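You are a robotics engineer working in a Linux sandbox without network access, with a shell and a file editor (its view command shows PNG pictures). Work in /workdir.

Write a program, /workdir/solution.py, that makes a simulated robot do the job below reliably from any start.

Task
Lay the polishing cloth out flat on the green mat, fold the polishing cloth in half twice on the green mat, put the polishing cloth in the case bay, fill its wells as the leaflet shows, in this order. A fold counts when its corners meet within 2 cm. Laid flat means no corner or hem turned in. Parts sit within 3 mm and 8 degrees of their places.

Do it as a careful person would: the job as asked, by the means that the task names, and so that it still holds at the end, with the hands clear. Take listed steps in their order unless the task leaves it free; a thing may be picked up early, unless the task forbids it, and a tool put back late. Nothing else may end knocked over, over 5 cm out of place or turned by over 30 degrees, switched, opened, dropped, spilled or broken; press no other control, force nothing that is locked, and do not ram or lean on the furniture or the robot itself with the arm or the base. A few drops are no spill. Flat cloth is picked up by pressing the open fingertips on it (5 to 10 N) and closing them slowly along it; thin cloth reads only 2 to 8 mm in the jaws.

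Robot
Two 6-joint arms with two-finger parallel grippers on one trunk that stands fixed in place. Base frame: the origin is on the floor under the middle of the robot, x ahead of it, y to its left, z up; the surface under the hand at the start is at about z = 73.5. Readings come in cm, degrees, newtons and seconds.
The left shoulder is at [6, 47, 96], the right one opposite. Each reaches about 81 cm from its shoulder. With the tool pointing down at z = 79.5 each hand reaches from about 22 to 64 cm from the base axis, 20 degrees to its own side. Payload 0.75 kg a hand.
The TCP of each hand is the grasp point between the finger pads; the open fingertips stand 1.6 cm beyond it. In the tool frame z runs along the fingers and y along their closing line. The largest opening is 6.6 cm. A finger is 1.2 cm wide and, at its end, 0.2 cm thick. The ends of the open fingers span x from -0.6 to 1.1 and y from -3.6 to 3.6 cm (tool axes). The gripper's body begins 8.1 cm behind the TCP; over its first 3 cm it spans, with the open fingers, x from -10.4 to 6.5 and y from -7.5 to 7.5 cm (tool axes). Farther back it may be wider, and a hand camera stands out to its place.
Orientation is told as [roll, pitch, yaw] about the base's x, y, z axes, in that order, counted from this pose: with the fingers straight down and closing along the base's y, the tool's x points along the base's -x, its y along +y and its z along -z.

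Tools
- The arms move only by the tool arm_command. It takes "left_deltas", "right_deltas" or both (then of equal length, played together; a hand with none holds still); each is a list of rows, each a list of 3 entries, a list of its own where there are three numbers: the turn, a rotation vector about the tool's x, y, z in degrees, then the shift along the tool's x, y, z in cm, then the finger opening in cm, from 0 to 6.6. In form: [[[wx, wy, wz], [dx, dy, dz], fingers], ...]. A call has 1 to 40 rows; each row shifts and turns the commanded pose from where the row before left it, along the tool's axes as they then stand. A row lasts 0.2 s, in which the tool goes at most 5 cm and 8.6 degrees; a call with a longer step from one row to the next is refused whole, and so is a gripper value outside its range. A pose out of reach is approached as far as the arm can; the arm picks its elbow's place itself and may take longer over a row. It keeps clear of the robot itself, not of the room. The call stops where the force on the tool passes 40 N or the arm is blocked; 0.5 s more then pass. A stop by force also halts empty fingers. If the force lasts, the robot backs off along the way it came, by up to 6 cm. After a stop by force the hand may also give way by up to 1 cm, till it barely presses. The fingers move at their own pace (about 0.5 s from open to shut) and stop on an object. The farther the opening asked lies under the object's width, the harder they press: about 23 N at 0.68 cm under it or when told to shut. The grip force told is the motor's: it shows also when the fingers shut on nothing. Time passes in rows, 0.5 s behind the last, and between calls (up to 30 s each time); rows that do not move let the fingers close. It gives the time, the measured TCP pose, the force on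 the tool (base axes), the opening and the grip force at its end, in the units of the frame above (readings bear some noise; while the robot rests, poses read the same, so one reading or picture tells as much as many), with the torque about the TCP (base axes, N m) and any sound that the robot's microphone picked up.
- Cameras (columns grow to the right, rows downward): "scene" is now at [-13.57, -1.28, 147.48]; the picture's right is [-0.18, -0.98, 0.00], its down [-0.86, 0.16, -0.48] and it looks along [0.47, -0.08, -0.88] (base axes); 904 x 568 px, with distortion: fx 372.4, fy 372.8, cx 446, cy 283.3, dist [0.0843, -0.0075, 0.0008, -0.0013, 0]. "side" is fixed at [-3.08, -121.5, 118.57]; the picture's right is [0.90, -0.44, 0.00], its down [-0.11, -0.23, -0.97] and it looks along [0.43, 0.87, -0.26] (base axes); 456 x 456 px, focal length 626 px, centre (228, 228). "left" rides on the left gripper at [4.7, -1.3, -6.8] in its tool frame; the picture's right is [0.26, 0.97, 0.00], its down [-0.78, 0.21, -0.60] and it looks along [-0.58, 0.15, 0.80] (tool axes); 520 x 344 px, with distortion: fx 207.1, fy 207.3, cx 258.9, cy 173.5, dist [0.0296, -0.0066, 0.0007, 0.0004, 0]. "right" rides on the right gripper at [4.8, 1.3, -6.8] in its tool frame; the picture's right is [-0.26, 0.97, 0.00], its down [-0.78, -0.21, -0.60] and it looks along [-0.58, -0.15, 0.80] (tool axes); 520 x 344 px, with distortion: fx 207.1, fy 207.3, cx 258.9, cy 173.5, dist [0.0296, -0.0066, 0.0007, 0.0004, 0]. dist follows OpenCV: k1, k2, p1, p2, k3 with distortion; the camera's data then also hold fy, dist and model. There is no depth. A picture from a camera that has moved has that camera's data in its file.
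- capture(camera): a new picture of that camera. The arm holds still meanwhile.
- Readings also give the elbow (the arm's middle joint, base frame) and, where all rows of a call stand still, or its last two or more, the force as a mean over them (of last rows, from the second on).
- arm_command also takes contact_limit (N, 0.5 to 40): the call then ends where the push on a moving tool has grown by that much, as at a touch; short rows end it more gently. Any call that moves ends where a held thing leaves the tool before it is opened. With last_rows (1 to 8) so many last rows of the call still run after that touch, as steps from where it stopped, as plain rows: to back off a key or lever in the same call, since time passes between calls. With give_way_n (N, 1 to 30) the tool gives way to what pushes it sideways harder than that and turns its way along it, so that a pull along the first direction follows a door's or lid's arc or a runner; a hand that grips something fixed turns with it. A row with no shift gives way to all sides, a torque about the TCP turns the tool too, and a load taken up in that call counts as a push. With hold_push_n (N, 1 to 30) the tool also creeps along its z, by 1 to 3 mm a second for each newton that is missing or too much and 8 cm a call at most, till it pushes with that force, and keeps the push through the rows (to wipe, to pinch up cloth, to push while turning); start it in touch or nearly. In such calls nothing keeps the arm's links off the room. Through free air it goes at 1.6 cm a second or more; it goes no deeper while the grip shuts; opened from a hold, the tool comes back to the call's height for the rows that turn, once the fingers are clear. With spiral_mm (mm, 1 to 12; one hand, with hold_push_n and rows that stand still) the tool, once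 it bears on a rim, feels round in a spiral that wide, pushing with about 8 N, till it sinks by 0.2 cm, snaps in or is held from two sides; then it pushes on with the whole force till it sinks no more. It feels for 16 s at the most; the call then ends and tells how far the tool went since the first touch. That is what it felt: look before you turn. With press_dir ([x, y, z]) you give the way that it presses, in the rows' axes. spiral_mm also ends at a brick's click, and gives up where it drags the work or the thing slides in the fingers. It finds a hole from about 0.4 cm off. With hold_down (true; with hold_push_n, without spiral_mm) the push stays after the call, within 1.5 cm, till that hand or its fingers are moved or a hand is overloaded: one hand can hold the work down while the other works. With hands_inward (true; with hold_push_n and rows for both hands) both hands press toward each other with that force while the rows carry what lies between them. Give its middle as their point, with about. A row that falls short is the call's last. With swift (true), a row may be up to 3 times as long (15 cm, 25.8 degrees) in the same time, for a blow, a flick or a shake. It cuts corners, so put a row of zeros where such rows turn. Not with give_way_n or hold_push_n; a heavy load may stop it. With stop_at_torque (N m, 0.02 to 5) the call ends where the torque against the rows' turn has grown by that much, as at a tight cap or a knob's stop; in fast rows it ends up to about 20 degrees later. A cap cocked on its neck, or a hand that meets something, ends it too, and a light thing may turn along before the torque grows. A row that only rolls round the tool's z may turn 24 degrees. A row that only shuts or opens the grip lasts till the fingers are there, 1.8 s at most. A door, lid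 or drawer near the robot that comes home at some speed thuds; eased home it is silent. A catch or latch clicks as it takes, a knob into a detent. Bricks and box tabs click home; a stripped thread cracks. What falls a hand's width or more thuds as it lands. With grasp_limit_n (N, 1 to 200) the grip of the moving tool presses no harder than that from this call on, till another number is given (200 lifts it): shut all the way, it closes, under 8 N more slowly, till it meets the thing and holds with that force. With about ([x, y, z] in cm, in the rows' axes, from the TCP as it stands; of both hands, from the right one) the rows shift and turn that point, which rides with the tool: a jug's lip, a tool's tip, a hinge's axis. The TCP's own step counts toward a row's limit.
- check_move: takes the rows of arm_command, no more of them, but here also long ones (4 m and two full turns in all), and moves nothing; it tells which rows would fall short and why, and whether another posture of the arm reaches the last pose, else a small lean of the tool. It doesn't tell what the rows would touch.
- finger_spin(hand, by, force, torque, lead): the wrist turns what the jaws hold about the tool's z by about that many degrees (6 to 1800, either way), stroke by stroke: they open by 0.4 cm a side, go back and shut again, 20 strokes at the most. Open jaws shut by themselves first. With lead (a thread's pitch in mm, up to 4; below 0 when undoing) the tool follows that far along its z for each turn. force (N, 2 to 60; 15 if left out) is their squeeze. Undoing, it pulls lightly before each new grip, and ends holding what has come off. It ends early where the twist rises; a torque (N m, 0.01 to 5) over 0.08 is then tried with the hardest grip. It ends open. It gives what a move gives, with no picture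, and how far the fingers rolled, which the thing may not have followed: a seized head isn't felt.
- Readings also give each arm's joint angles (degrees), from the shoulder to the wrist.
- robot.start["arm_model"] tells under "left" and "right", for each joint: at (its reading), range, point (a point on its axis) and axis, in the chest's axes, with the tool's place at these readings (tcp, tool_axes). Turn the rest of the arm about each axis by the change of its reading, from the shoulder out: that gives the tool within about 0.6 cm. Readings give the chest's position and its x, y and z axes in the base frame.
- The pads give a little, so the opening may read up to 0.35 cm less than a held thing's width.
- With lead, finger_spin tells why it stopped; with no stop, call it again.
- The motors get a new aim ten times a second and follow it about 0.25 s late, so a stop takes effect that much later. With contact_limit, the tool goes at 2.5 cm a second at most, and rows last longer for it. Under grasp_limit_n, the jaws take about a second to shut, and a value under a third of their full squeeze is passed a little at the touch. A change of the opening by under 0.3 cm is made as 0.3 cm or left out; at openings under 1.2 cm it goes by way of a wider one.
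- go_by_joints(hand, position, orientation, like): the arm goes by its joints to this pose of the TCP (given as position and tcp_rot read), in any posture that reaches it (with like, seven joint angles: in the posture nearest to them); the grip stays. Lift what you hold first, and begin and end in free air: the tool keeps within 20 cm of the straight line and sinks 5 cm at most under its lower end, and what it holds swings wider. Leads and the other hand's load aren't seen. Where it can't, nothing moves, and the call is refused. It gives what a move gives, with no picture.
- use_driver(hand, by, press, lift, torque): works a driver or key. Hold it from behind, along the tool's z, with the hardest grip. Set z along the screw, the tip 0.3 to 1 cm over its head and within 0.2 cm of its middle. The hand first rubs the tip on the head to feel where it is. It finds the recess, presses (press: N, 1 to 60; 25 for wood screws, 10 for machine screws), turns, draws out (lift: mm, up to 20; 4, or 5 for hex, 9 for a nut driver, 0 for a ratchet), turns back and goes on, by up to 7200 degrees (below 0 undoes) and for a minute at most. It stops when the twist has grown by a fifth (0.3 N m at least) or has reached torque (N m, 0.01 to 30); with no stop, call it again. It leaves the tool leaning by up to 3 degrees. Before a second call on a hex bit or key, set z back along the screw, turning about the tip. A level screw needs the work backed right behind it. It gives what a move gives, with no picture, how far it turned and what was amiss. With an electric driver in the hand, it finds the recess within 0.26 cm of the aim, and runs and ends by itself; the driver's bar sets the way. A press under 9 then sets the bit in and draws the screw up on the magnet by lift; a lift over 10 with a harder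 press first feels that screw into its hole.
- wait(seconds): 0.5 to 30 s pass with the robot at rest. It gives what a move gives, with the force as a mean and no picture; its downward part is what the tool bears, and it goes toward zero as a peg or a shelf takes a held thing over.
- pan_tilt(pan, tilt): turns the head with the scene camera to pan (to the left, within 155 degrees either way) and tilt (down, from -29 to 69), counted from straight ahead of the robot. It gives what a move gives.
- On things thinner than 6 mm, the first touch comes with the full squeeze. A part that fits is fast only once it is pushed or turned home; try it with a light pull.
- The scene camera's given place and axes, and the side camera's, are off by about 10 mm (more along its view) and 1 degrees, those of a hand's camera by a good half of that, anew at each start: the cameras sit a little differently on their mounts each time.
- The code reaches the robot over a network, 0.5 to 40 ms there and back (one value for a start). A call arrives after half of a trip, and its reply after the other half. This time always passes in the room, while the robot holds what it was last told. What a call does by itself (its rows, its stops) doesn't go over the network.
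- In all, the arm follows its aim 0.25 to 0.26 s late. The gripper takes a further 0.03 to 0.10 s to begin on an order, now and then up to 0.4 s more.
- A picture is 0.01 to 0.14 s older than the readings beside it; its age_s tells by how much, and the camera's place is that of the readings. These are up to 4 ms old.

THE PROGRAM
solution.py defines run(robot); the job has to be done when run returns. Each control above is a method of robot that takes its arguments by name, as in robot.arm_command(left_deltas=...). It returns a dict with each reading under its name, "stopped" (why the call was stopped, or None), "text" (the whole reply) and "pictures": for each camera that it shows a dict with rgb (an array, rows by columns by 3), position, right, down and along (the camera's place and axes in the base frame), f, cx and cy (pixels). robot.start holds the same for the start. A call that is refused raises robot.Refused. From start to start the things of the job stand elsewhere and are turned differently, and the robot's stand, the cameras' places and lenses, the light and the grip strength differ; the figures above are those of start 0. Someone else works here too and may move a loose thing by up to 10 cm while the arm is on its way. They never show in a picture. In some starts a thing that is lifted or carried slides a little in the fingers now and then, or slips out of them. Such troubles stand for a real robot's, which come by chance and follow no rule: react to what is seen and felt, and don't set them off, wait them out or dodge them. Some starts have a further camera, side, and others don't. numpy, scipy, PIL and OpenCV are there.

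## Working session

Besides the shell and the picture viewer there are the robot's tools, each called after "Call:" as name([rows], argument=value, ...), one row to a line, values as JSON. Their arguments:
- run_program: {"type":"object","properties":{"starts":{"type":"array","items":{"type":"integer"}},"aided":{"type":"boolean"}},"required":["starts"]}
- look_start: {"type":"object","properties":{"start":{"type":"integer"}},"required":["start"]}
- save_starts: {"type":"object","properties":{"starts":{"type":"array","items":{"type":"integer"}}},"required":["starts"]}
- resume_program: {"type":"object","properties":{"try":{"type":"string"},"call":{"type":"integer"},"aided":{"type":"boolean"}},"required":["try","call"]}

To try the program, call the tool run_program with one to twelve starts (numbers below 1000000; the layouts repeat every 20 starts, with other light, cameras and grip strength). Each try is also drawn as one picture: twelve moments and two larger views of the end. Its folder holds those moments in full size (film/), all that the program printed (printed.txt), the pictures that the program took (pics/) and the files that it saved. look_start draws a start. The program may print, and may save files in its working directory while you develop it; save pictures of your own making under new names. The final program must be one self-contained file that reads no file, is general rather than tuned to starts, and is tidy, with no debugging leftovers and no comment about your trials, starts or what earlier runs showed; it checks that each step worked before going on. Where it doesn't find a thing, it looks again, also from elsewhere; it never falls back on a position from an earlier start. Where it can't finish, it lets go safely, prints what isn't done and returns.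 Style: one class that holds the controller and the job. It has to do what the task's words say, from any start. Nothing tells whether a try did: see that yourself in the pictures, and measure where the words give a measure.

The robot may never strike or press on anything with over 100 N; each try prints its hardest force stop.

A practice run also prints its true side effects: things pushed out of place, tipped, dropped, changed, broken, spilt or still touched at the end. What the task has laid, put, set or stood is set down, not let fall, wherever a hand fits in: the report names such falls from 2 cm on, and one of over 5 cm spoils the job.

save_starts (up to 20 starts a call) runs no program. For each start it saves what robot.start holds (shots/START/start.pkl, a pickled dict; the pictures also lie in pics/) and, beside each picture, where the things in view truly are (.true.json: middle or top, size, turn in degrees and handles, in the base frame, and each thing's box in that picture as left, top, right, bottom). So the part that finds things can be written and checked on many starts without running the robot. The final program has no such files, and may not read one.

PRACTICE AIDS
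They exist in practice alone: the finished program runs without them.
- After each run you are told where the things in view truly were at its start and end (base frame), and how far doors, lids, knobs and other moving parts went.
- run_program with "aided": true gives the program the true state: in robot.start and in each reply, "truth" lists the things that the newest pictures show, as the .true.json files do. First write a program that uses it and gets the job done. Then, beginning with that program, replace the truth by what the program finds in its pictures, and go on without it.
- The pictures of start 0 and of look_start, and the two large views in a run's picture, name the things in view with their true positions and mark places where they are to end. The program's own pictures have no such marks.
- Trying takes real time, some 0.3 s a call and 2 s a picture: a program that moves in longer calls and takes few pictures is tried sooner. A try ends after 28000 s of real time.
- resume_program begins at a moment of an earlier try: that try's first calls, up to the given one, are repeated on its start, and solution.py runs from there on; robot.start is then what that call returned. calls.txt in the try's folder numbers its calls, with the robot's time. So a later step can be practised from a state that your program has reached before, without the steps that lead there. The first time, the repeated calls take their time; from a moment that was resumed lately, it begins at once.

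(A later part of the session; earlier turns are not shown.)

```bash
cd /workdir && ls && wc -l src/*.py && cat tmp/exp_c.py && diff tmp/exp_c.py solution.py && echo same
```

```text
__pycache__
base.py
cm.py
cu.py
dev.py
dv.py
exp.py
fing.py
hm.py
hp.py
ident.py
kin.py
lg.py
lg2.sh
mock.py
mont.py
pdata.py
pics
plan1.py
rs.sh
runs
shots
solution.py
sq.py
src
src_079
src_086
src_090
src_093
src_095
src_096
src_102
src_103
src_104
start0
tm.py
tmp
tw.py
v.sh
vis.py
vv.sh
vw.py
vw2.py
   168 src/00_head.py
   277 src/10_arms.py
   234 src/20_cams.py
   127 src/30_cloth_sight.py
   195 src/40_cloth_hand.py
   292 src/45_flat.py
   294 src/50_fold.py
   241 src/60_parts_sight.py
   159 src/70_parts.py
    71 src/90_job.py
  2058 total
import sys; sys.path.insert(0,'/workdir')
from dev import *
from dev import print
import traceback
class X(Dev):
    LIMIT=300
    across=0
    def see_cloth(s):
        if s.robot.clock>s.LIMIT and len(s.done)<1: raise RuntimeError('time')
        s.sight=super().see_cloth(); return s.sight
    def is_flat(s,sight,lenience=0):
        r=super().is_flat(sight,lenience)
        if r: report(s,'flat %s'%r,sight)
        return r
    def trace(s,tag,hands):
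        super().trace(tag,hands)
        if tag.startswith('hang '): s.span=tag.split()[1]
    def draw_out(s,sight): print('R draw'); return super().draw_out(sight)
    def unfold(s,sight): print('R unfold'); return super().unfold(sight)
    def lay_out(s,c,way): s.span='-'; r=super().lay_out(c,way); print('R',('AB'[int(r>0)] if r else 'AB'[int(way>0)]+'-fail')+'@%.0f%s/%s'%(s.robot.clock,'(b)' if r and r!=way else '',s.span)); return r
    def spread_sides(s,sight): print('R spread'); return super().spread_sides(sight)
    def pull_corners(s,sight): print('R pull'); return super().pull_corners(sight)
    def attempt(s,step,sight):
        res=[]; r=super().attempt(lambda x:res.append(step(x)),sight); n=step.__name__
        print('R',n,res[0],r and 'a%.0f %s w%.1f'%(r['area'],np.round(r['sides'],1),r['waves']),'t=%.0f'%s.robot.clock)
        if s.corners() is None: return r
        if n=='fold_once' and r: strip_report(s,r)
        if n=='fold_again' and res[0]: square_report(s,s.across)
        return r
    def cloth_in_bay(s):
        r=super().cloth_in_bay(); s.snap('bay'); s.bay(r); return r
    def bay(s,r):
        c=s.corners(); b=s.in_case(*BAY[:2])
        if c is not None: print('R bay',r,((c-b)@s.case_axes)[:,:2].mean(0).round(1),'z',(c[:,2]-FLOOR_Z).round(1),'SPREAD %.2f'%norm(c[:,None]-c[None]).max())
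    def fill_well(s,name):
        s.LIMIT=1e9; t=s.robot.clock; r=super().fill_well(name); s.park(); cam=s.snap(name)
        c=s.thing('optics care case'); ts=[t for t in s.robot.truth if t['name']==(name if 'filter' not in name else 'colour filter')]
        tt=min(ts,key=lambda t:norm((np.array(t['centre'])+s.offset()-s.seat(name))[:2])) if ts else None
        print('R part',name,r,'%.0fs'%(s.robot.clock-t),'true foot',tt and (tt['foot_top_z'][0],tt['tilt']))
        return r
class Y(X):
    watch=False
    def take_strip(s,sight): s.watch=True; return super().take_strip(sight)
    def let_go(s,*a,**k): s.watch=False; return super().let_go(*a,**k)
    def peek(s,tag):
        if not s.watch or tag=='down': return
        for h in HANDS: s.shot(h,'%d %s %s %.2f'%(START,tag,h[0],s.reading[h+'_opening']),half=100)
    def do_cloth(s):
        s.done=[]; sight=s.lay_flat()
        s.done,s.fold_heading=[STEPS[0]],-90
        sight=s.attempt(s.fold_once,sight)
        if s.is_strip(sight): sight=s.attempt(s.fold_again,sight)
        if sight['area']<300:
            s.attempt(s.stow_cloth,sight); s.cloth_in_bay()
            p=s.in_case(0,2,FLOOR_Z+16); s.approach({'right':(p,s.leaning('right',p,60))},OPEN); save_pic(s,s.look('right'),'bay')
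        return False
def run(robot):
    s=Dev(robot); s.__class__=Y
    try: s.work()
    except Exception: print(traceback.format_exc())
    finally: s.held=None; s.look_away()
same
```

```bash
cd /workdir && cat src/00_head.py src/10_arms.py
```

```text
"""Lay out and fold a polishing cloth, put it in its case and fill the case's wells.

Lengths are in cm and angles in degrees, in the robot's base frame. A pose is
(point, axes) of the middle between the fingertips, where it truly is.
"""
import re
from itertools import permutations

import cv2
import numpy as np
from scipy.optimize import least_squares
from scipy.spatial.transform import Rotation

HANDS = ("left", "right")
SIDE = {"left": 1, "right": -1}
OTHER = {"left": "right", "right": "left"}
UP = np.array([0.0, 0.0, 1.0])
TOOL_DOWN = np.diag([-1.0, 1.0, -1.0])
TIP = np.array([0.4, 0.0, 1.6])     # the fingertips, from the TCP in tool axes
UPPER_ARM, FOREARM, HAND = 30.6, 30.0, 20.0
TRUNK_X = 23.5                      # near the table the hands keep this far ahead of the robot's middle
OPEN = 6.6
BODY = np.array([                   # boxes round the gripper, in tool axes from the fingertips
    [[-3.4, -7.5, -10.1], [2.6, 7.5, -6.6]],
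    [[-10.8, -2.5, -14.6], [2.6, 2.5, -9.7]],
    [[2.6, -3.5, -11.0], [6.3, 3.5, -7.9]],
    [[-4.5, -4.5, -23.0], [4.5, 4.5, -10.0]]])
BODY_CORNERS = np.array([[box[i, 0], box[j, 1], box[k, 2]] for box in BODY for i, j, k in np.ndindex(2, 2, 2)])

TABLE_Z = 73.5
MAT_Z = 73.7
TRAVEL_Z = 88.0                     # fingertips at this height clear all that stands on the table
TABLE_EDGE, TABLE_END = 24.0, 38.0  # from the mat's middle toward the robot, and to the left
MAT = 37.0                          # side of the green mat
CLOTH = 30.0                        # side of the cloth
INSET, TIP_INSET = 1.1, 0.65        # how far from its tip a corner is pinched: to drag, and to hang a hem flat
ROLL = 33                           # how far the hands tip over as they lay the second fold down
CASE_Z = 75.7                       # top of the case's block of wells
FLOOR_Z = 73.9                      # floor of the wells and the bay
WELL_DEPTH = 1.68                   # below the chamfer
BAY = np.array([0.0, 5.0, 0.0])     # the bay's middle, in the case's axes

# The parts in the leaflet's order. well: x, y and radius in the case's axes; grip: the fingertips' height
# over the foot; bands: (bottom, top, radius, colour) from the foot up; rings: (height, radius, half the arc)
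# of the edges that the camera of the holding hand sees.
PARTS = {
    "dust blower": {
        "well": (7.2, -12.1, 1.27), "grip": 3.5,
        "bands": ((0, 3.4, 1.2, "red"), (3.4, 5.7, 1.8, "red"), (5.7, 8.8, 0.3, None)),
        "rings": ((0, 1.18, 40), (6.8, 0.33, 110), (8.8, 0.17, 180))},
    "lens spray": {
        "well": (7.2, -7.1, 1.47), "grip": 3.6,
        "bands": ((0, 2.8, 1.4, None), (2.8, 6.4, 1.4, "cool"), (6.4, 8.8, 0.9, "blue")),
        "rings": ((0, 1.4, 70), (2.37, 1.41, 70), (5.0, 1.41, 60), (6.26, 0.94, 80), (8.8, 0.8, 180))},
    "dusting brush": {
        "well": (1.82, -12.1, 1.02), "grip": 2.8,
        "bands": ((0, 4.0, 0.95, "dark"), (4.0, 5.3, 0.8, None), (5.3, 7.2, 0.95, "brown")),
        "rings": ((0, 0.95, 70), (4.1, 0.8, 70), (5.3, 0.74, 70), (7.2, 0.68, 180))},
    "swab tube": {
        "well": (1.82, -7.1, 1.17), "grip": 4.2,
        "bands": ((0, 2.2, 1.1, None), (2.2, 4.9, 1.1, "dark"), (4.9, 6.5, 1.1, None), (6.5, 7.6, 1.15, "yellow")),
        "rings": ((0, 1.1, 70), (2.53, 1.11, 70), (5.1, 1.11, 60), (6.35, 1.16, 60), (7.55, 1.17, 180))},
    "grease pot": {
        "well": (-2.58, -9.6, 1.88), "grip": 2.1,
        "bands": ((0, 2.6, 1.78, None), (2.6, 3.6, 1.85, "slate")),
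        "rings": ((0, 1.8, 60), (2.6, 1.86, 60), (3.6, 1.85, 180))},
    "green filter": {
        "well": (-7.2, -12.1, 1.69), "grip": 1.9,
        "bands": ((0, 3.2, 1.6, "green"),), "rings": ((0, 1.6, 60), (3.2, 1.6, 180))},
    "red filter": {
        "well": (-7.2, -7.1, 1.69), "grip": 1.9,
        "bands": ((0, 3.2, 1.6, "red"),), "rings": ((0, 1.6, 60), (3.2, 1.6, 180))}}

STEPS = ["lay the cloth flat", "fold it twice", "put it in the bay"] + ["seat the " + name for name in PARTS]


def vec(*values):
    return np.array(values, float)


def norm(v):
    return np.linalg.norm(v, axis=-1)


def unit(v):
    return v / np.maximum(norm(v), 1e-9)[..., None]


def turn(rotvec):
    return Rotation.from_rotvec(rotvec, degrees=True).as_matrix()


def rotvec(matrix):
    return Rotation.from_matrix(matrix).as_rotvec(degrees=True)


def heading(v):
    return np.degrees(np.arctan2(v[1], v[0]))


def toward(angle):
    return vec(np.cos(np.radians(angle)), np.sin(np.radians(angle)), 0)


def wrap(angle, period=360.0):
    return (angle + period / 2) % period - period / 2


def above(value, limit, width):
    """A soft test: 0 well under the limit, 1 well over it."""
    return np.clip((value - limit) / width + 0.5, 0, 1)


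def at_height(point, z):
    return vec(point[0], point[1], z)


def grid(half_x, half_y, step):
    """Level offsets round the origin."""
    x, y = np.meshgrid(*(np.arange(-half, half + step / 2, step) for half in (half_x, half_y)))
    return np.stack([x.ravel(), y.ravel(), np.zeros(x.size)], -1)


def yaw_of(axes):
    """The yaw of a tool once it is stood upright the shortest way."""
    upright = turn(unit(np.cross(axes[:, 2], -UP)) * lean_of(axes)) @ axes
    return heading(-upright[:, 0])


def lean_of(axes):
    return np.degrees(np.arccos(np.clip(-axes[2, 2], -1, 1)))


def tool_axes(yaw, lean=0.0):
    """Fingers down, leaning forward along yaw, closing level and across it."""
    return turn(UP * yaw) @ turn(vec(0, -lean, 0)) @ TOOL_DOWN


class Job:
    """The controller and the job."""

    def __init__(self, robot):
        self.robot = robot
        self.reading = robot.start
        self.shoulder = {h: np.add(robot.start["arm_model"][h]["point"][1], robot.start["chest position"])
                         for h in HANDS}
        self.command = {h: self.read_tcp(h) for h in HANDS}
        self.opening = {h: OPEN for h in HANDS}
        self.arm_errors = {h: [] for h in HANDS}
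        self.told_mount, self.mount = {}, {}
        for h in HANDS:
            camera = self.camera_of(robot.start["pictures"][h])
            point, axes = self.command[h]
            self.told_mount[h] = (axes.T @ (camera["at"] - point) - TIP, axes.T @ camera["axes"])
            self.mount[h] = self.told_mount[h]
        self.gains = {name: np.ones(3) for name in HANDS + ("scene",)}
        self.head_error = np.zeros(6)
        self.mat, self.mat_axes = None, np.eye(3)
        self.grip_turn = {h: 0 for h in HANDS}
        self.grip_doubt = {h: np.inf for h in HANDS}
        self.let_go_at, self.tried = [], []
        self.line, self.fold_heading = None, 0
        self.held, self.lean = None, 0
        self.case, self.case_axes = None, np.eye(3)
        self.places = {}
        self.seated = []
        self.done = []

    # ------------------------------------------------------------------ arms

    def read_tcp(self, hand):
        angles = self.reading[hand + "_tcp_rot"]
        axes = Rotation.from_euler("xyz", angles, degrees=True).as_matrix() @ TOOL_DOWN
        return np.array(self.reading[hand + "_position"], float), axes

    def arm_plane(self, hand, point, axes):
        """The turn into the arm's upright plane, and a key for how near two postures are."""
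        wrist = point - HAND * axes[:, 2]
        return turn(UP * heading(wrist - self.shoulder[hand])), np.r_[point, wrist]

    def arm_error(self, hand, point, axes):
        """Shift and turn from a read pose to the true one, smoothed over all sightings but the last."""
        if not self.arm_errors[hand]:
            return np.zeros(3), np.eye(3)
        plane, key = self.arm_plane(hand, point, axes)
        keys, errors = (np.array(column) for column in zip(*self.arm_errors[hand][-40:]))

        def likeness(a):
            return 4 + np.exp(-(norm(a - keys) / 45) ** 2) + 0.05 * np.exp(-(norm(a - keys) / 20) ** 2)

        noise = np.diag([0.1] * (len(keys) - 1) + [0.001])
        error = likeness(key) @ np.linalg.solve(likeness(keys[:, None]) + noise, errors)
        return plane @ error[:3], turn(plane @ error[3:])

    def note_arm_error(self, hand, read, true):
        plane, key = self.arm_plane(hand, *read)
        error = np.r_[plane.T @ (true[0] - read[0]), plane.T @ rotvec(true[1] @ read[1].T)]
        self.arm_errors[hand].append((key, error))

    def true_pose(self, hand, point, axes):
        shift, rotation = self.arm_error(hand, point, axes)
        return point + shift, rotation @ axes

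    def tcp_for(self, hand, point, axes):
        read = point, axes
        for _ in range(3):
            shift, rotation = self.arm_error(hand, *read)
            read = point - shift, rotation.T @ axes
        return read[0] - read[1] @ TIP, read[1]

    def pose(self, hand):
        """Where the fingertips are."""
        point, axes = self.read_tcp(hand)
        return self.true_pose(hand, point + axes @ TIP, axes)

    def aim(self, hand):
        """Where the fingertips are told to be."""
        point, axes = self.command[hand]
        return self.true_pose(hand, point + axes @ TIP, axes)

    def reaches(self, hand, point, axes, margin=2.4):
        """Whether the arm gets there, margin within its limits and with the gripper's body over the table."""
        if max(point[2], MAT_Z) + (BODY_CORNERS @ axes[2]).min() < MAT_Z + 0.3:
            return False
        shift, rotation = self.arm_error(hand, point, axes)
        point, axes = point - shift, rotation.T @ axes
        wrist = point - axes @ TIP - HAND * axes[:, 2] - self.shoulder[hand]
        span, out = norm(wrist), norm(wrist[:2])
        if not 16 < span < UPPER_ARM + FOREARM - margin or (point[0] < TRUNK_X and point[2] < TABLE_Z + 9):
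            return False
        rise = np.arctan2(out, wrist[2]) - np.arccos((UPPER_ARM ** 2 + span ** 2 - FOREARM ** 2)
                                                     / (2 * UPPER_ARM * span))
        elbow = UPPER_ARM * (toward(heading(wrist)) * np.sin(rise) + UP * np.cos(rise))
        forearm = unit(wrist - elbow)
        bent_down = np.cross(forearm, axes[:, 2]) @ toward(heading(wrist) + 90)
        return np.degrees(rise) < 81.3 - margin and bent_down > 0.3 and forearm @ axes[:, 2] > -0.5

    @staticmethod
    def gripper_boxes(opening):
        fingers = np.array([[[-half, opening / 2, top], [half, opening / 2 + thick, top + 1.65]]
                            for half, thick, top in ((1.1, 0.9, -1.65), (1.6, 1.6, -3.3), (2.1, 2.3, -4.95), (2.6, 3, -6.6))])
        return np.concatenate([BODY, fingers])

    def off_gripper(self, points, pose, opening):
        """How far each of the points is from a gripper in this pose."""
        boxes, local = self.gripper_boxes(opening), (points - pose[0]) @ pose[1]
        local[:, 1] = np.abs(local[:, 1])
        return norm(np.maximum(np.maximum(boxes[:, :1] - local, local - boxes[:, 1:]), 0)).min(0)

    def clearance(self, point, axes, opening=OPEN, ignore=()):
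        """How far the gripper stays from the parts and, unless it works on one of them (ignore), the case."""
        balls = [np.r_[foot + axis * z, radius] for name, (foot, axis) in self.places.items() if name not in ignore
                 for low, high, radius, _ in PARTS[name]["bands"] for z in np.linspace(low + radius / 3, high - radius / 3, 3)]
        if self.case is not None and not ignore:
            balls += [np.r_[self.in_case(x, 14, CASE_Z - 0.8), 1] for x in np.arange(-9, 9.1, 1.2)]
        if not balls:
            return np.inf
        balls = np.array(balls)
        return (self.off_gripper(balls[:, :3], (point, axes), opening) - balls[:, 3]).min()

    def hands_apart(self, left, right):
        """How far the two grippers stay from each other in these poses."""
        shares = np.stack(np.meshgrid(*[np.linspace(0, 1, 5)] * 3), -1).reshape(-1, 1, 3)
        points = (BODY[:, 0] + shares * (BODY[:, 1] - BODY[:, 0])).reshape(-1, 3)
        return min(self.off_gripper(a[0] + points @ a[1].T, b, 4).min() for a, b in ((left, right), (right, left)))

    def bearing(self, hand, point):
        return heading(point - self.shoulder[hand])

    def leaning(self, hand, point, yaw=None, wish=0):
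        """Tool axes with this yaw that lean away from the shoulder as near to the wish as the reach allows; or None.

        High over the table they lean a little more, since a stretched arm reads its friction as a great force.
        """
        out = self.bearing(hand, point)

        def axes(lean):
            return turn(toward(out - 90) * lean) @ tool_axes(out if yaw is None else yaw)

        for lean in np.r_[np.arange(wish, 85, 2), np.arange(wish - 2, -1, -2)]:
            if self.reaches(hand, point, axes(lean)):
                for _ in range(int(np.clip(point[2] - MAT_Z - 4, 0, 5))):
                    lean += 2 * (not self.reaches(hand, point, axes(lean), 5) and self.reaches(hand, point, axes(lean + 2)))
                return axes(lean)
        return None

    @staticmethod
    def rows_between(start, end, step):
        """Rows that lead the hands together from start to end; each is {hand: (TCP point, axes, opening)}."""
        turns = {h: rotvec(start[h][1].T @ end[h][1]) for h in end}
        count = max(max(norm(end[h][0] - start[h][0]) / step, norm(turns[h]) / 8.3) for h in end)
        count = max(1, int(np.ceil(count)))
        return [{h: (start[h][0] + (end[h][0] - start[h][0]) * f, start[h][1] @ turn(turns[h] * f), end[h][2]) for h in end}
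                for f in np.arange(1, count + 1) / count]

    def present_row(self, hands):
        return {h: self.command[h] + (self.opening[h],) for h in hands}

    def route(self, ways, step=4.0):
        """Rows through the waypoints; each is {hand: (point, axes, opening)}, with None for no change."""
        rows = [self.present_row([h for way in ways for h in way])]
        for way in ways:
            goal = dict(rows[-1])
            for h, (point, axes, opening) in way.items():
                pose = goal[h][:2] if point is None else self.tcp_for(h, point, axes)
                goal[h] = pose + (goal[h][2] if opening is None else opening,)
            rows += self.rows_between(rows[-1], goal, step)
        return rows[1:]

    def holds(self, hand):
        return self.opening[hand] == 0 and self.reading[hand + "_opening"] > 0.015

    def play(self, rows, **options):
        """Send the rows; False if the robot stopped on the way.

        It also stops for its own friction, and where fingertips leave cloth that they only pressed on;
        then the rows are taken up again.
        """
        holding, false_stops = list(filter(self.holds, HANDS)), 0
        while rows:
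            passed = [self.present_row(rows[0])] + rows[:40]
            deltas = {h + "_deltas": [[rotvec(a[h][1].T @ b[h][1]).tolist(), (a[h][1].T @ (b[h][0] - a[h][0])).tolist(),
                                       float(b[h][2])] for a, b in zip(passed, passed[1:])] for h in rows[0]}
            lags = {h: self.command[h][0] - self.read_tcp(h)[0] for h in rows[0]}
            self.reading = self.robot.arm_command(**deltas, **options)
            stop = self.reading["stopped"] or "".join(line for line in self.reading["text"].splitlines() if "short by" in line)
            found = re.search(r"row (\d+)", stop)
            last = min(int(found.group(1)) if found else 40, len(passed) - 1)
            for h, (point, axes, self.opening[h]) in passed[last].items():
                self.command[h] = (point, axes)
            if "now the measured one" in stop:
                self.command = {h: self.read_tcp(h) for h in HANDS}
            elif stop:
                for h in lags:
                    self.place_command(h, [row[h] for row in passed[:last + 1]], h + " hand out of reach" in stop, lags[h])
            rows = rows[last:]
            if stop:
                false_stops += 1
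                harmless = "left the tool" in stop or ("passed its limit" in stop and self.way_is_free(passed[last]))
                if not harmless or false_stops > 6 or not all(map(self.holds, holding)):
                    return False
                rows = self.rows_between(self.present_row(lags), passed[last], 1.2) + rows
        return True

    def way_is_free(self, row):
        """Whether the hands touch nothing, with this row leading through the air or up from the table."""
        poses = {h: self.pose(h) for h in HANDS}
        rises = {h: row[h][0][2] - self.read_tcp(h)[0][2] for h in row}
        return (not self.held and self.hands_apart(*poses.values()) > 1
                and all((rise > 0.5 or poses[h][0][2] + min(rise, 0) > MAT_Z + 4)
                        and self.clearance(*poses[h], self.opening[h]) > 0.5 for h, rise in rises.items()))

    def place_command(self, hand, passed, short, lag):
        """After a stop the command lies on the rows' line, as far as the tool got, unless the arm fell short."""
        point, axes = self.read_tcp(hand)
        best = np.inf
        for a, b in zip(passed, passed[1:]):
            for f in np.linspace(0, 1, 11):
                pose = (a[0] + (b[0] - a[0]) * f, a[1] @ turn(rotvec(a[1].T @ b[1]) * f))
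                miss = norm(pose[0] - point) + 0.05 * norm(rotvec(pose[1].T @ axes))
                if miss < best:
                    best, self.command[hand] = miss, pose
        if best > 2.5 or short:
            self.command[hand] = (point + lag, axes)

    def move(self, hand, point, axes=None, opening=None, step=4.0, rest=0, **options):
        axes = self.aim(hand)[1] if axes is None else axes
        ways = [{hand: (point, axes, opening)}] + [{hand: (None, None, None)}] * rest
        return self.play(self.route(ways, step), **options)

    def steer(self, goals, **options):
        """One step to {hand: (point, axes)} that also makes up for how far the hand trails."""
        way = {}
        for h, (point, axes) in goals.items():
            (at, turned), (aim, aimed) = self.pose(h), self.aim(h)
            lag, twist = aim - at, rotvec(aimed @ turned.T)
            way[h] = (point + lag / max(1, norm(lag) / 2.5), turn(twist / max(1, norm(twist) / 7)) @ axes, None)
        return self.play(self.route([way], 1.5), **options)

    def station(self, hand, point=None, axes=None):
        """A pose, by default the present aim, as (point, yaw, least lean) with the yaw as the wrist counts it."""
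        if point is None:
            point, axes = self.aim(hand)
        out = self.bearing(hand, point)
        return point, out + wrap(yaw_of(axes) - out), lean_of(axes)

    def ways_along(self, stations, step=4.6):
        """Waypoints through a list of {hand: station} that lean as the reach needs; None if out of reach."""
        ways = []
        for start, end in zip(stations, stations[1:]):
            count = int(max(max(norm(end[h][0] - start[h][0]) / step, abs(end[h][1] - start[h][1]) / 24) for h in end)) + 1
            for f in np.arange(1, count + 1) / count:
                ways.append({})
                for h in end:
                    point, yaw, least = (u + (v - u) * f for u, v in zip(start[h], end[h]))
                    ways[-1][h] = (point, self.leaning(h, point, yaw, least), None)
                    if ways[-1][h][1] is None:
                        return None
        return ways

    def room_along(self, stations):
        """The least clearance on the way through these stations; far below zero if they are out of reach."""
        ways = self.ways_along(stations[:1] + stations)
        return -99 if ways is None else min(self.clearance(*way[h][:2], 3) for way in ways for h in way)

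    def carry(self, stations, step=2.5, **options):
        """Take the hands together from where they are through a list of {hand: station}."""
        ways = self.ways_along([{h: self.station(h) for h in stations[0]}] + stations, step)
        return ways is not None and self.play(self.route(ways, 4.95), **options)

    def approach(self, poses, opening):
        """Go over everything on the table to {hand: (point, axes)}."""
        start = {h: self.station(h) for h in poses}
        end = {h: self.station(h, *poses[h]) for h in poses}
        stations = [start]
        if any(norm((end[h][0] - start[h][0])[:2]) > 6 or abs(end[h][1] - start[h][1]) > 30 for h in poses):
            stations += [{h: (at_height(p, max(p[2], TRAVEL_Z)), yaw, lean) for h, (p, yaw, lean) in place.items()}
                         for place in (start, end)]
        ways = (self.ways_along(stations) or []) + [{h: poses[h] + (None,) for h in poses}]
        ways = [{h: way[h][:2] + (opening,) for h in way} for way in ways]
        return self.play(self.route(ways + [{h: (None, None, None) for h in poses}], 4.8))

    def grip(self, openings, **options):
        """Work the fingers through {hand: openings} with the arms still."""
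        count = max(len(o) for o in openings.values())
        return self.play([{h: self.command[h] + (o[min(i, len(o) - 1)],) for h, o in openings.items()}
                          for i in range(count)], **options)

    def parking(self, hand):
        return self.shoulder[hand] + vec(18, 0, 8), tool_axes(-10 * SIDE[hand])

    def park(self, *hands):
        """Raise the hands, then draw them back beside the shoulders."""
        hands, opening = hands or HANDS, None if self.held else OPEN
        if "left" in hands and self.hands_apart(*map(self.pose, HANDS)) < 5:
            self.move("left", self.aim("left")[0] + vec(0, 12, 3))
        if not self.approach({h: self.parking(h) for h in hands}, opening):
            for h in 2 * hands:
                point = self.pose(h)[0]
                self.move(h, point + UP * 2 - toward(self.bearing(h, point)) * 6 * (point[2] > TABLE_Z + 1.5))
                self.approach({h: self.parking(h)}, opening)
        for h in hands:
            if norm(self.pose(h)[0] - self.aim(h)[0]) > 2:
                self.command[h] = self.read_tcp(h)
                self.approach({h: self.parking(h)}, opening)
```

```bash
cd /workdir && cat src/30_cloth_sight.py src/40_cloth_hand.py
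```

```text
    # ------------------------------------------------------ seeing the cloth

    def behind_fingers(self, camera):
        """The pixels of a hand's picture that its fingers cover."""
        point, axes = self.pose_behind(camera)
        gap = self.reading[camera["name"] + "_opening"] / 2
        shape = np.array([[x, gap + y, z] for xs, ys, z in (((-0.6, 0.6), (-0.1, 0.3), 0.1), ((-2.4, 1.7), (0, 2.4), -5))
                          for x in xs for y in ys])
        covered = np.zeros(camera["rgb"].shape[:2], np.uint8)
        for side in (1, -1):
            pixels = self.project(camera, point + (shape * vec(1, side, 1)) @ axes.T)
            cv2.fillConvexPoly(covered, cv2.convexHull(np.clip(pixels, -999, 1999).astype(np.int32)), 1)
        return covered

    def cloth_outline(self, camera, centre=None, z=MAT_Z + 0.1):
        """The cloth's outline from above, anticlockwise in steps of 0.2, and which of it is in plain view.

        With a centre, only the part near it. None if no cloth shows.
        """
        if centre is None:
            cell, (x, y) = 0.125, np.meshgrid(np.arange(-30, 32, 0.125), np.arange(-24, 52, 0.125))
        else:
            middle = (centre - self.mat) @ self.mat_axes
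            cell, (x, y) = 0.06, np.meshgrid(*(middle[i] + np.arange(-11, 11, 0.06) for i in (0, 1)))
        ground = np.stack([x, y, np.full_like(x, z - MAT_Z)], -1) @ self.mat_axes.T + self.mat
        pixels = self.project(camera, ground)
        rgb = cv2.GaussianBlur(self.sample(camera["rgb"], pixels), (0, 0), 1)
        plain = 1 - (self.behind_fingers(camera) if camera["name"] in HANDS else 0 * camera["rgb"][..., 0])
        plain = (self.sample(plain.astype(np.float32), pixels) > 0.99).astype(np.uint8)
        red, blue = self.chroma(rgb)
        over_mat = np.maximum(abs(x), abs(y)) < MAT / 2 - 0.6
        mask = np.where(over_mat, (red > 0.06) & (rgb[..., 0] > 35), (red > 0.29) & (red - blue > 0.62)) & plain
        mask = cv2.morphologyEx(mask, cv2.MORPH_CLOSE, np.ones((5, 5), np.uint8))
        outlines = cv2.findContours(mask, cv2.RETR_EXTERNAL, cv2.CHAIN_APPROX_NONE)[0]
        outline = max(outlines, key=cv2.contourArea, default=None)
        if outline is None or cv2.contourArea(outline) * cell ** 2 < (60 if centre is None else 6):
            return None
        if cv2.contourArea(outline, oriented=True) < 0:
            outline = outline[::-1]
        cells = outline[:, 0, 1], outline[:, 0, 0]
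        plain = cv2.erode(plain, np.ones((7, 7), np.uint8), borderValue=0)[cells]
        points = sum(np.roll(ground[cells], shift, 0) for shift in (-2, -1, 0, 1, 2)) / 5
        length = np.r_[0, np.cumsum(norm(np.roll(points, -1, 0) - points))]
        stations = np.arange(0, length[-1], 0.2)
        points = np.stack([np.interp(stations, length[:-1], points[:, i]) for i in range(3)], -1)
        return points, np.interp(stations, length[:-1], plain) > 0.9

    @staticmethod
    def corners_of(outline):
        """The outline's corners: tip, inward heading, angle, blunt (tip to outline) and both straight runs."""
        points, plain = outline
        ahead, behind = (unit(np.roll(points, shift, 0) - points) for shift in (-12, 12))
        sharp = np.where(np.cross(ahead, behind)[:, 2] > 0, (ahead * behind).sum(1), -1)
        peaks = sharp >= np.max([np.roll(sharp, shift) for shift in range(-10, 11)], 0)
        corners = []
        for i in np.flatnonzero(peaks & (sharp > -0.75) & plain):
            lines = []
            for way in (1, -1):
                run = (i + way * np.arange(4, 160)) % len(points)
                near = points[run[:15]][plain[run[:15]]]
                if len(near) < 7:
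                    break
                along = np.linalg.svd(near - near.mean(0))[2][0]
                along = along * np.sign(along @ (near[-1] - near[0]))
                off = np.abs(np.cross(along, points[run] - near.mean(0))[:, 2])
                bent = np.flatnonzero(off > 0.25 + 0.016 * np.arange(len(run)))
                lines.append((near.mean(0), along, 0.2 * (4 + (bent[0] if len(bent) else len(run)))))
            if len(lines) < 2 or lines[0][1] @ lines[1][1] < -0.95:
                continue
            (a, u, run_ahead), (b, v, run_behind) = lines
            tip = a + u * np.cross(b - a, v)[2] / np.cross(u, v)[2] if u @ v < 0.95 else points[i] - u
            blunt = norm(points - tip).min()
            corners.append({"tip": tip if blunt < 0.8 else points[i], "yaw": heading(u + v), "blunt": blunt,
                            "angle": np.degrees(np.arccos(u @ v)), "runs": (run_ahead, run_behind)})
        return corners

    @staticmethod
    def corner_doubt(corner):
        """How unlike a true corner of the cloth this is; under 1 it is a good one."""
        return (abs(corner["angle"] - 88) / 25 + max(0, corner["blunt"] - 0.3) / 0.4
                + max(0, 6 - min(corner["runs"])) / 4 + max(0, 12 - max(corner["runs"])) / 20)

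    def waviness(self, camera, box):
        """How unevenly the cloth is shaded round the middle of its enclosing box, in percent."""
        points = at_height(box[0], MAT_Z + 0.6) + grid(6, 6, 0.2).reshape(61, 61, 3) @ turn(UP * box[2]).T
        light = np.log(self.sample(camera["rgb"], self.project(camera, points)) @ vec(1, 0.5, 0) + 5)
        return 100 * (cv2.GaussianBlur(light, (0, 0), 2) - cv2.GaussianBlur(light, (0, 0), 10)).std()

    def see_cloth(self):
        """The cloth's outline, corners (the best first), area and enclosing box; None if it does not show."""
        self.park()
        camera = self.look("scene")
        outline = self.cloth_outline(camera)
        if outline is None:
            return None
        flat = outline[0][:, :2].astype(np.float32)
        box = cv2.minAreaRect(flat)
        return {"outline": outline[0], "corners": sorted(self.corners_of(outline), key=self.corner_doubt),
                "area": cv2.contourArea(flat), "sides": sorted(box[1]), "waves": self.waviness(camera, box),
                "box": np.array([at_height(p, MAT_Z) for p in cv2.boxPoints(box)])}

    def box_corner(self, sight, way):
        """The cloth's corner that lies farthest along the heading way; its doubt is high if it is amiss."""
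        ideal = max(sight["box"], key=lambda p: p @ toward(way))
        corner = min(sight["corners"], key=lambda c: norm(c["tip"] - ideal), default=None)
        if corner is None or norm(corner["tip"] - ideal) > 4:
            return {"tip": ideal, "yaw": way + 180, "blunt": 4, "angle": 90, "runs": (0, 0)}
        return corner

    def overhang(self, sight):
        return np.abs((sight["outline"] - self.mat) @ self.mat_axes)[:, :2].max() - MAT / 2

    def corner_from_hand(self, hand, corner):
        """The same corner as the hand's camera shows it, or None if the cloth's edge is not there."""
        outline = self.cloth_outline(self.look_placed(hand), corner["tip"])
        if outline is None:
            return None

        def unlike(other):
            return norm(other["tip"] - corner["tip"]) / 3 + abs(wrap(other["yaw"] - corner["yaw"])) / 60

        best = min(self.corners_of(outline), key=unlike, default=None)
        if best and unlike(best) < 1.3:
            return best
        near = outline[0][outline[1] & (norm(outline[0] - corner["tip"]) < 3.5)]
        return dict(corner, tip=near[(near @ toward(corner["yaw"])).argmin()]) if len(near) else None

    # ----------------------------------------------------- handling the cloth

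    def surface(self, point):
        return MAT_Z if np.abs((point - self.mat) @ self.mat_axes)[:2].max() < MAT / 2 else TABLE_Z

    def corner_spot(self, hand, corner, inset, skew=0):
        """Where and how to pinch a corner with level fingertips, best across its middle line; or None."""
        point = corner["tip"] + toward(corner["yaw"]) * inset
        point = at_height(point, self.surface(point))
        x, y, _ = (corner["tip"] - self.mat) @ self.mat_axes
        if x < 0.7 - TABLE_EDGE or y > TABLE_END - 0.7:
            return None
        out = self.bearing(hand, point)
        options = []
        for change in range(-180, 180, 10):
            yaw = corner["yaw"] + skew + change
            if abs(wrap(yaw - out)) > 130:
                continue
            way = np.sign(np.cos(np.radians(yaw - out)))
            for lean in range(0, 39 if way > 0 else 31, 2):
                if self.reaches(hand, point - UP * 1.2, tool_axes(yaw, lean * way)):
                    if self.clearance(point, tool_axes(yaw, lean * way)) > 0.8:
                        options.append((lean / 2 + abs(wrap(change, 180)) + abs(wrap(yaw - out)) / 20, yaw, lean * way))
                    break
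        return (point, tool_axes(*min(options)[1:])) if options else None

    def pressing_step(self, hand, point):
        """How far the command sinks for a few newtons more; the arm is softer farther out."""
        return np.clip(0.45 * (norm((point - self.shoulder[hand])[:2]) / 50) ** 2, 0.18, 0.45)

    def press(self, points, force, rise=9):
        """Sink the fingertips from just over {hand: point} till the force has risen and reads force, friction included."""
        free = {h: self.reading[h + "_ft_force"][2] for h in points}
        steps = {h: self.pressing_step(h, points[h]) for h in points}
        sunk = dict.fromkeys(points, 0)
        while steps:
            before, way = {h: self.pose(h)[0] - points[h] for h in steps}, {}
            for h, off in before.items():
                step = steps[h] * (1.6 if off[2] > 0.9 and self.reading[h + "_ft_force"][2] - free[h] < 5 else 1)
                sunk[h] += step
                way[h] = (self.aim(h)[0] - UP * step - at_height(off, 0) * 0.6 * (off[2] > 0.6), self.aim(h)[1], None)
            self.play(self.route([way]))
            for h, off in before.items():
                read, height = self.reading[h + "_ft_force"][2], self.pose(h)[0][2] - points[h][2]
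                stalled = off[2] - height < steps[h] / 2
                if read > max(force, free[h] + rise * (1 + 0.55 * (not stalled) + 0.8 * (height > 0.55))) or sunk[h] > 3.2:
                    del steps[h]

    def touch_down(self, spots, force=11):
        """Bring the fingertips down on {hand: (point, axes)} and press them on."""
        sinking, free = dict(spots), None
        for height in (3.2, 2.4, 1.8, 1.3):
            self.steer({h: (point + UP * height, axes) for h, (point, axes) in sinking.items()})
            free = free or {h: self.reading[h + "_ft_force"][2] for h in spots}
            sinking = {h: spot for h, spot in sinking.items() if self.reading[h + "_ft_force"][2] - free[h] < 16}
            if not sinking:
                return
        self.press({h: point for h, (point, _) in sinking.items()}, force)

    def slide(self, goals):
        """Slide the pressing fingertips over the table to {hand: point}."""
        starts = {h: (self.pose(h)[0], *self.aim(h)) for h in goals}
        ways = {h: at_height(goals[h] - starts[h][0], 0) for h in goals}
        log = []
        for _ in range(30):
            rests = {h: at_height(goals[h] - self.pose(h)[0], 0) for h in goals}
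            rests = {h: rest for h, rest in rests.items() if rest @ unit(ways[h]) > 0.15}
            log.append("/".join("%.1f,%.0f" % (norm(rest), self.reading[h + "_ft_force"][2]) for h, rest in rests.items()))
            if not rests:
                break
            most = max(map(norm, rests.values()))
            share, way = np.clip(0.7, 0.3 / most, 3 / most), {}
            for h, rest in rests.items():
                start, aimed, axes = starts[h]
                gone = at_height(self.pose(h)[0] - start, 0)
                drift = gone - unit(ways[h]) * (gone @ unit(ways[h]))
                point = at_height(self.aim(h)[0] + rest * share - drift * 0.5, self.pose(h)[0][2] + aimed[2] - start[2])
                way[h] = (point, axes, None)
            if not self.play(self.route([way], 1)):
                break
        self.trace("slid " + " ".join(log), goals)

    def lift_off(self, *hands):
        """Take the sideways push off the pressing fingertips, then lift them."""
        ends = {h: (self.pose(h)[0], *self.aim(h)) for h in hands}
        self.play(self.route([{h: (at_height(end, aimed[2]), axes, None) for h, (end, aimed, axes) in ends.items()},
                              {h: (end + UP * 3.5, axes, None) for h, (end, _, axes) in ends.items()}], 0.9))

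    def peek(self, tag):
        pass

    def holds_all(self):
        return all(map(self.holds, HANDS))

    def correct_touch(self, spots, tolerance):
        """Set pressing fingertips down anew where they have missed {hand: (point, axes)}."""
        for _ in range(2):
            misses = {h: at_height(spots[h][0] - self.pose(h)[0], 0) for h in spots}
            aims = {h: self.aim(h) for h in spots if norm(misses[h]) > tolerance}
            self.trace("miss %s" % [m[:2].round(2) for m in misses.values()], [])
            if not aims:
                return
            self.play(self.route([{h: (point + misses[h] * share + UP * lift, axes, None) for h, (point, axes) in aims.items()}
                                  for share, lift in ((0, 2.6), (1, 2.6), (1, 0))], 0.7))

    def pinch(self, spots, force, tolerance=0.6):
        """Press the open fingers on {hand: (point, axes)}, shut them and lift a little; True if all hold."""
        self.touch_down(spots, force)
        self.correct_touch(spots, tolerance)
        light = {h: point for h, (point, _) in spots.items() if self.reading[h + "_ft_force"][2] < force - 1}
        self.press(light, force, 0)
        self.trace("down off %s" % [(self.pose(h)[0] - spots[h][0]).round(2) for h in spots], spots)
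        self.peek("down")
        if any(norm(self.pose(h)[0] - spots[h][0]) > 3.5 for h in spots):
            self.lift_off(*spots)
            return False
        eased = {h: (self.aim(h)[0] + UP * 0.6 * self.pressing_step(h, spots[h][0]), self.aim(h)[1], 0) for h in spots}
        if not self.play(self.route([eased, eased])):
            self.press({h: point for h, (point, _) in spots.items()}, force)
            self.grip({h: [0, 0] for h in spots})
        self.play(self.route([{h: (point + UP * 2.6, axes, 0) for h, (point, axes) in spots.items()}], 0.8))
        self.grip({h: [0] for h in spots})
        self.trace("pinch", spots)
        self.peek("up")
        return all(map(self.holds, spots))

    def corner_spots(self, corners, inset, skew=0):
        """Spots for pinching {hand: corner} with the grippers clear of each other, or None."""
        spots = {h: self.corner_spot(h, corner, inset, skew) for h, corner in corners.items()}
        if None in spots.values():
            return None
        return spots if self.hands_apart(*(spots.get(h, self.pose(h)) for h in HANDS)) > 2 else None

    def take_corners(self, corners, inset=INSET):
        """Pinch {hand: corner} and lift them a little; False if one cannot be had.

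        Close to its tip a pinch takes all layers of a corner, farther in only the top one.
        """
        self.tried = self.tried[-6:] + [c["tip"] for c in corners.values()]
        doubts = {h: self.own_doubt(corners[h]) for h in corners}
        for more, skew in ((0, 0), (0.3, 0), (0.5, 40), (0.8, -40)):
            spots = self.corner_spots(corners, inset + more, skew)
            if spots is None:
                return False
            self.approach({h: (point + UP * 4.5, axes) for h, (point, axes) in spots.items()}, OPEN)
            corners = {h: self.corner_from_hand(h, corners[h]) for h in corners}
            if None in corners.values():
                return False
            spots = self.corner_spots(corners, inset + more, skew) or spots
            for h in spots:
                self.grip_turn[h] = yaw_of(spots[h][1]) - corners[h]["yaw"]
                self.grip_doubt[h] = min(self.own_doubt(corners[h]), doubts[h])
            self.approach({h: (point + UP * 4, axes) for h, (point, axes) in spots.items()}, 4.6 + 2 * more)
            if self.pinch(spots, 12.5):
                return True
            corners = {h: corners[h] for h in corners if not self.holds(h)}
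        return False

    def held_station(self, hand, point, inward, least=0):
        """The station at which the held corner's middle line points inward, as far as the wrist turns."""
        yaw, out = self.station(hand)[1], self.bearing(hand, point)
        return point, np.clip(yaw + wrap(inward + self.grip_turn[hand] - yaw), out - 140, out + 140), least

    def let_go(self, *hands, opening=5.5, away=0):
        """Open the fingers, shift them by away and lift them off the cloth."""
        self.let_go_at = [(self.pose(h)[0], self.grip_doubt[h]) for h in hands if self.holds(h)]
        self.grip({h: np.minimum([2, 4, 5.5, 5.5], opening) for h in hands})
        aims = {h: self.aim(h) for h in hands}
        self.play(self.route([{h: (point + away + UP * z, axes, None) for h, (point, axes) in aims.items()}
                              for z in (0, 5.5)], 1.7))

    def put_down(self):
        """Lower whatever the hands still hold of the cloth onto the mat, and let go."""
        holding = list(filter(self.holds, HANDS))
        if any(p[2] > MAT_Z + 6 or p[0] < self.mat[0] - TABLE_EDGE + 2 for p, _ in map(self.pose, holding)):
            holding = holding[:1]
            self.grip({OTHER[holding[0]]: [3, OPEN, OPEN]})
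            self.park(OTHER[holding[0]])
            self.drag(holding[0], True)
        if holding:
            self.play(self.route([{h: (at_height(self.aim(h)[0], MAT_Z + 0.5), self.aim(h)[1], None) for h in holding}], 1.5))
            self.let_go(*holding)

    def hand_gap(self):
        return norm(self.pose("left")[0] - self.pose("right")[0])

    def draw_taut(self, stations_at, span, most, lag):
        """Part the hands till the cloth between them holds them back by lag; gives the span that it allows."""
        while span < most and self.carry([stations_at(span)], 1) and span - self.hand_gap() < lag and self.holds_all():
            span += 0.7 if span - self.hand_gap() > lag - 0.7 or 26 < span < 33 else 1.3
        return self.hand_gap() - 0.3

    def trace(self, tag, hands):
        pass
```

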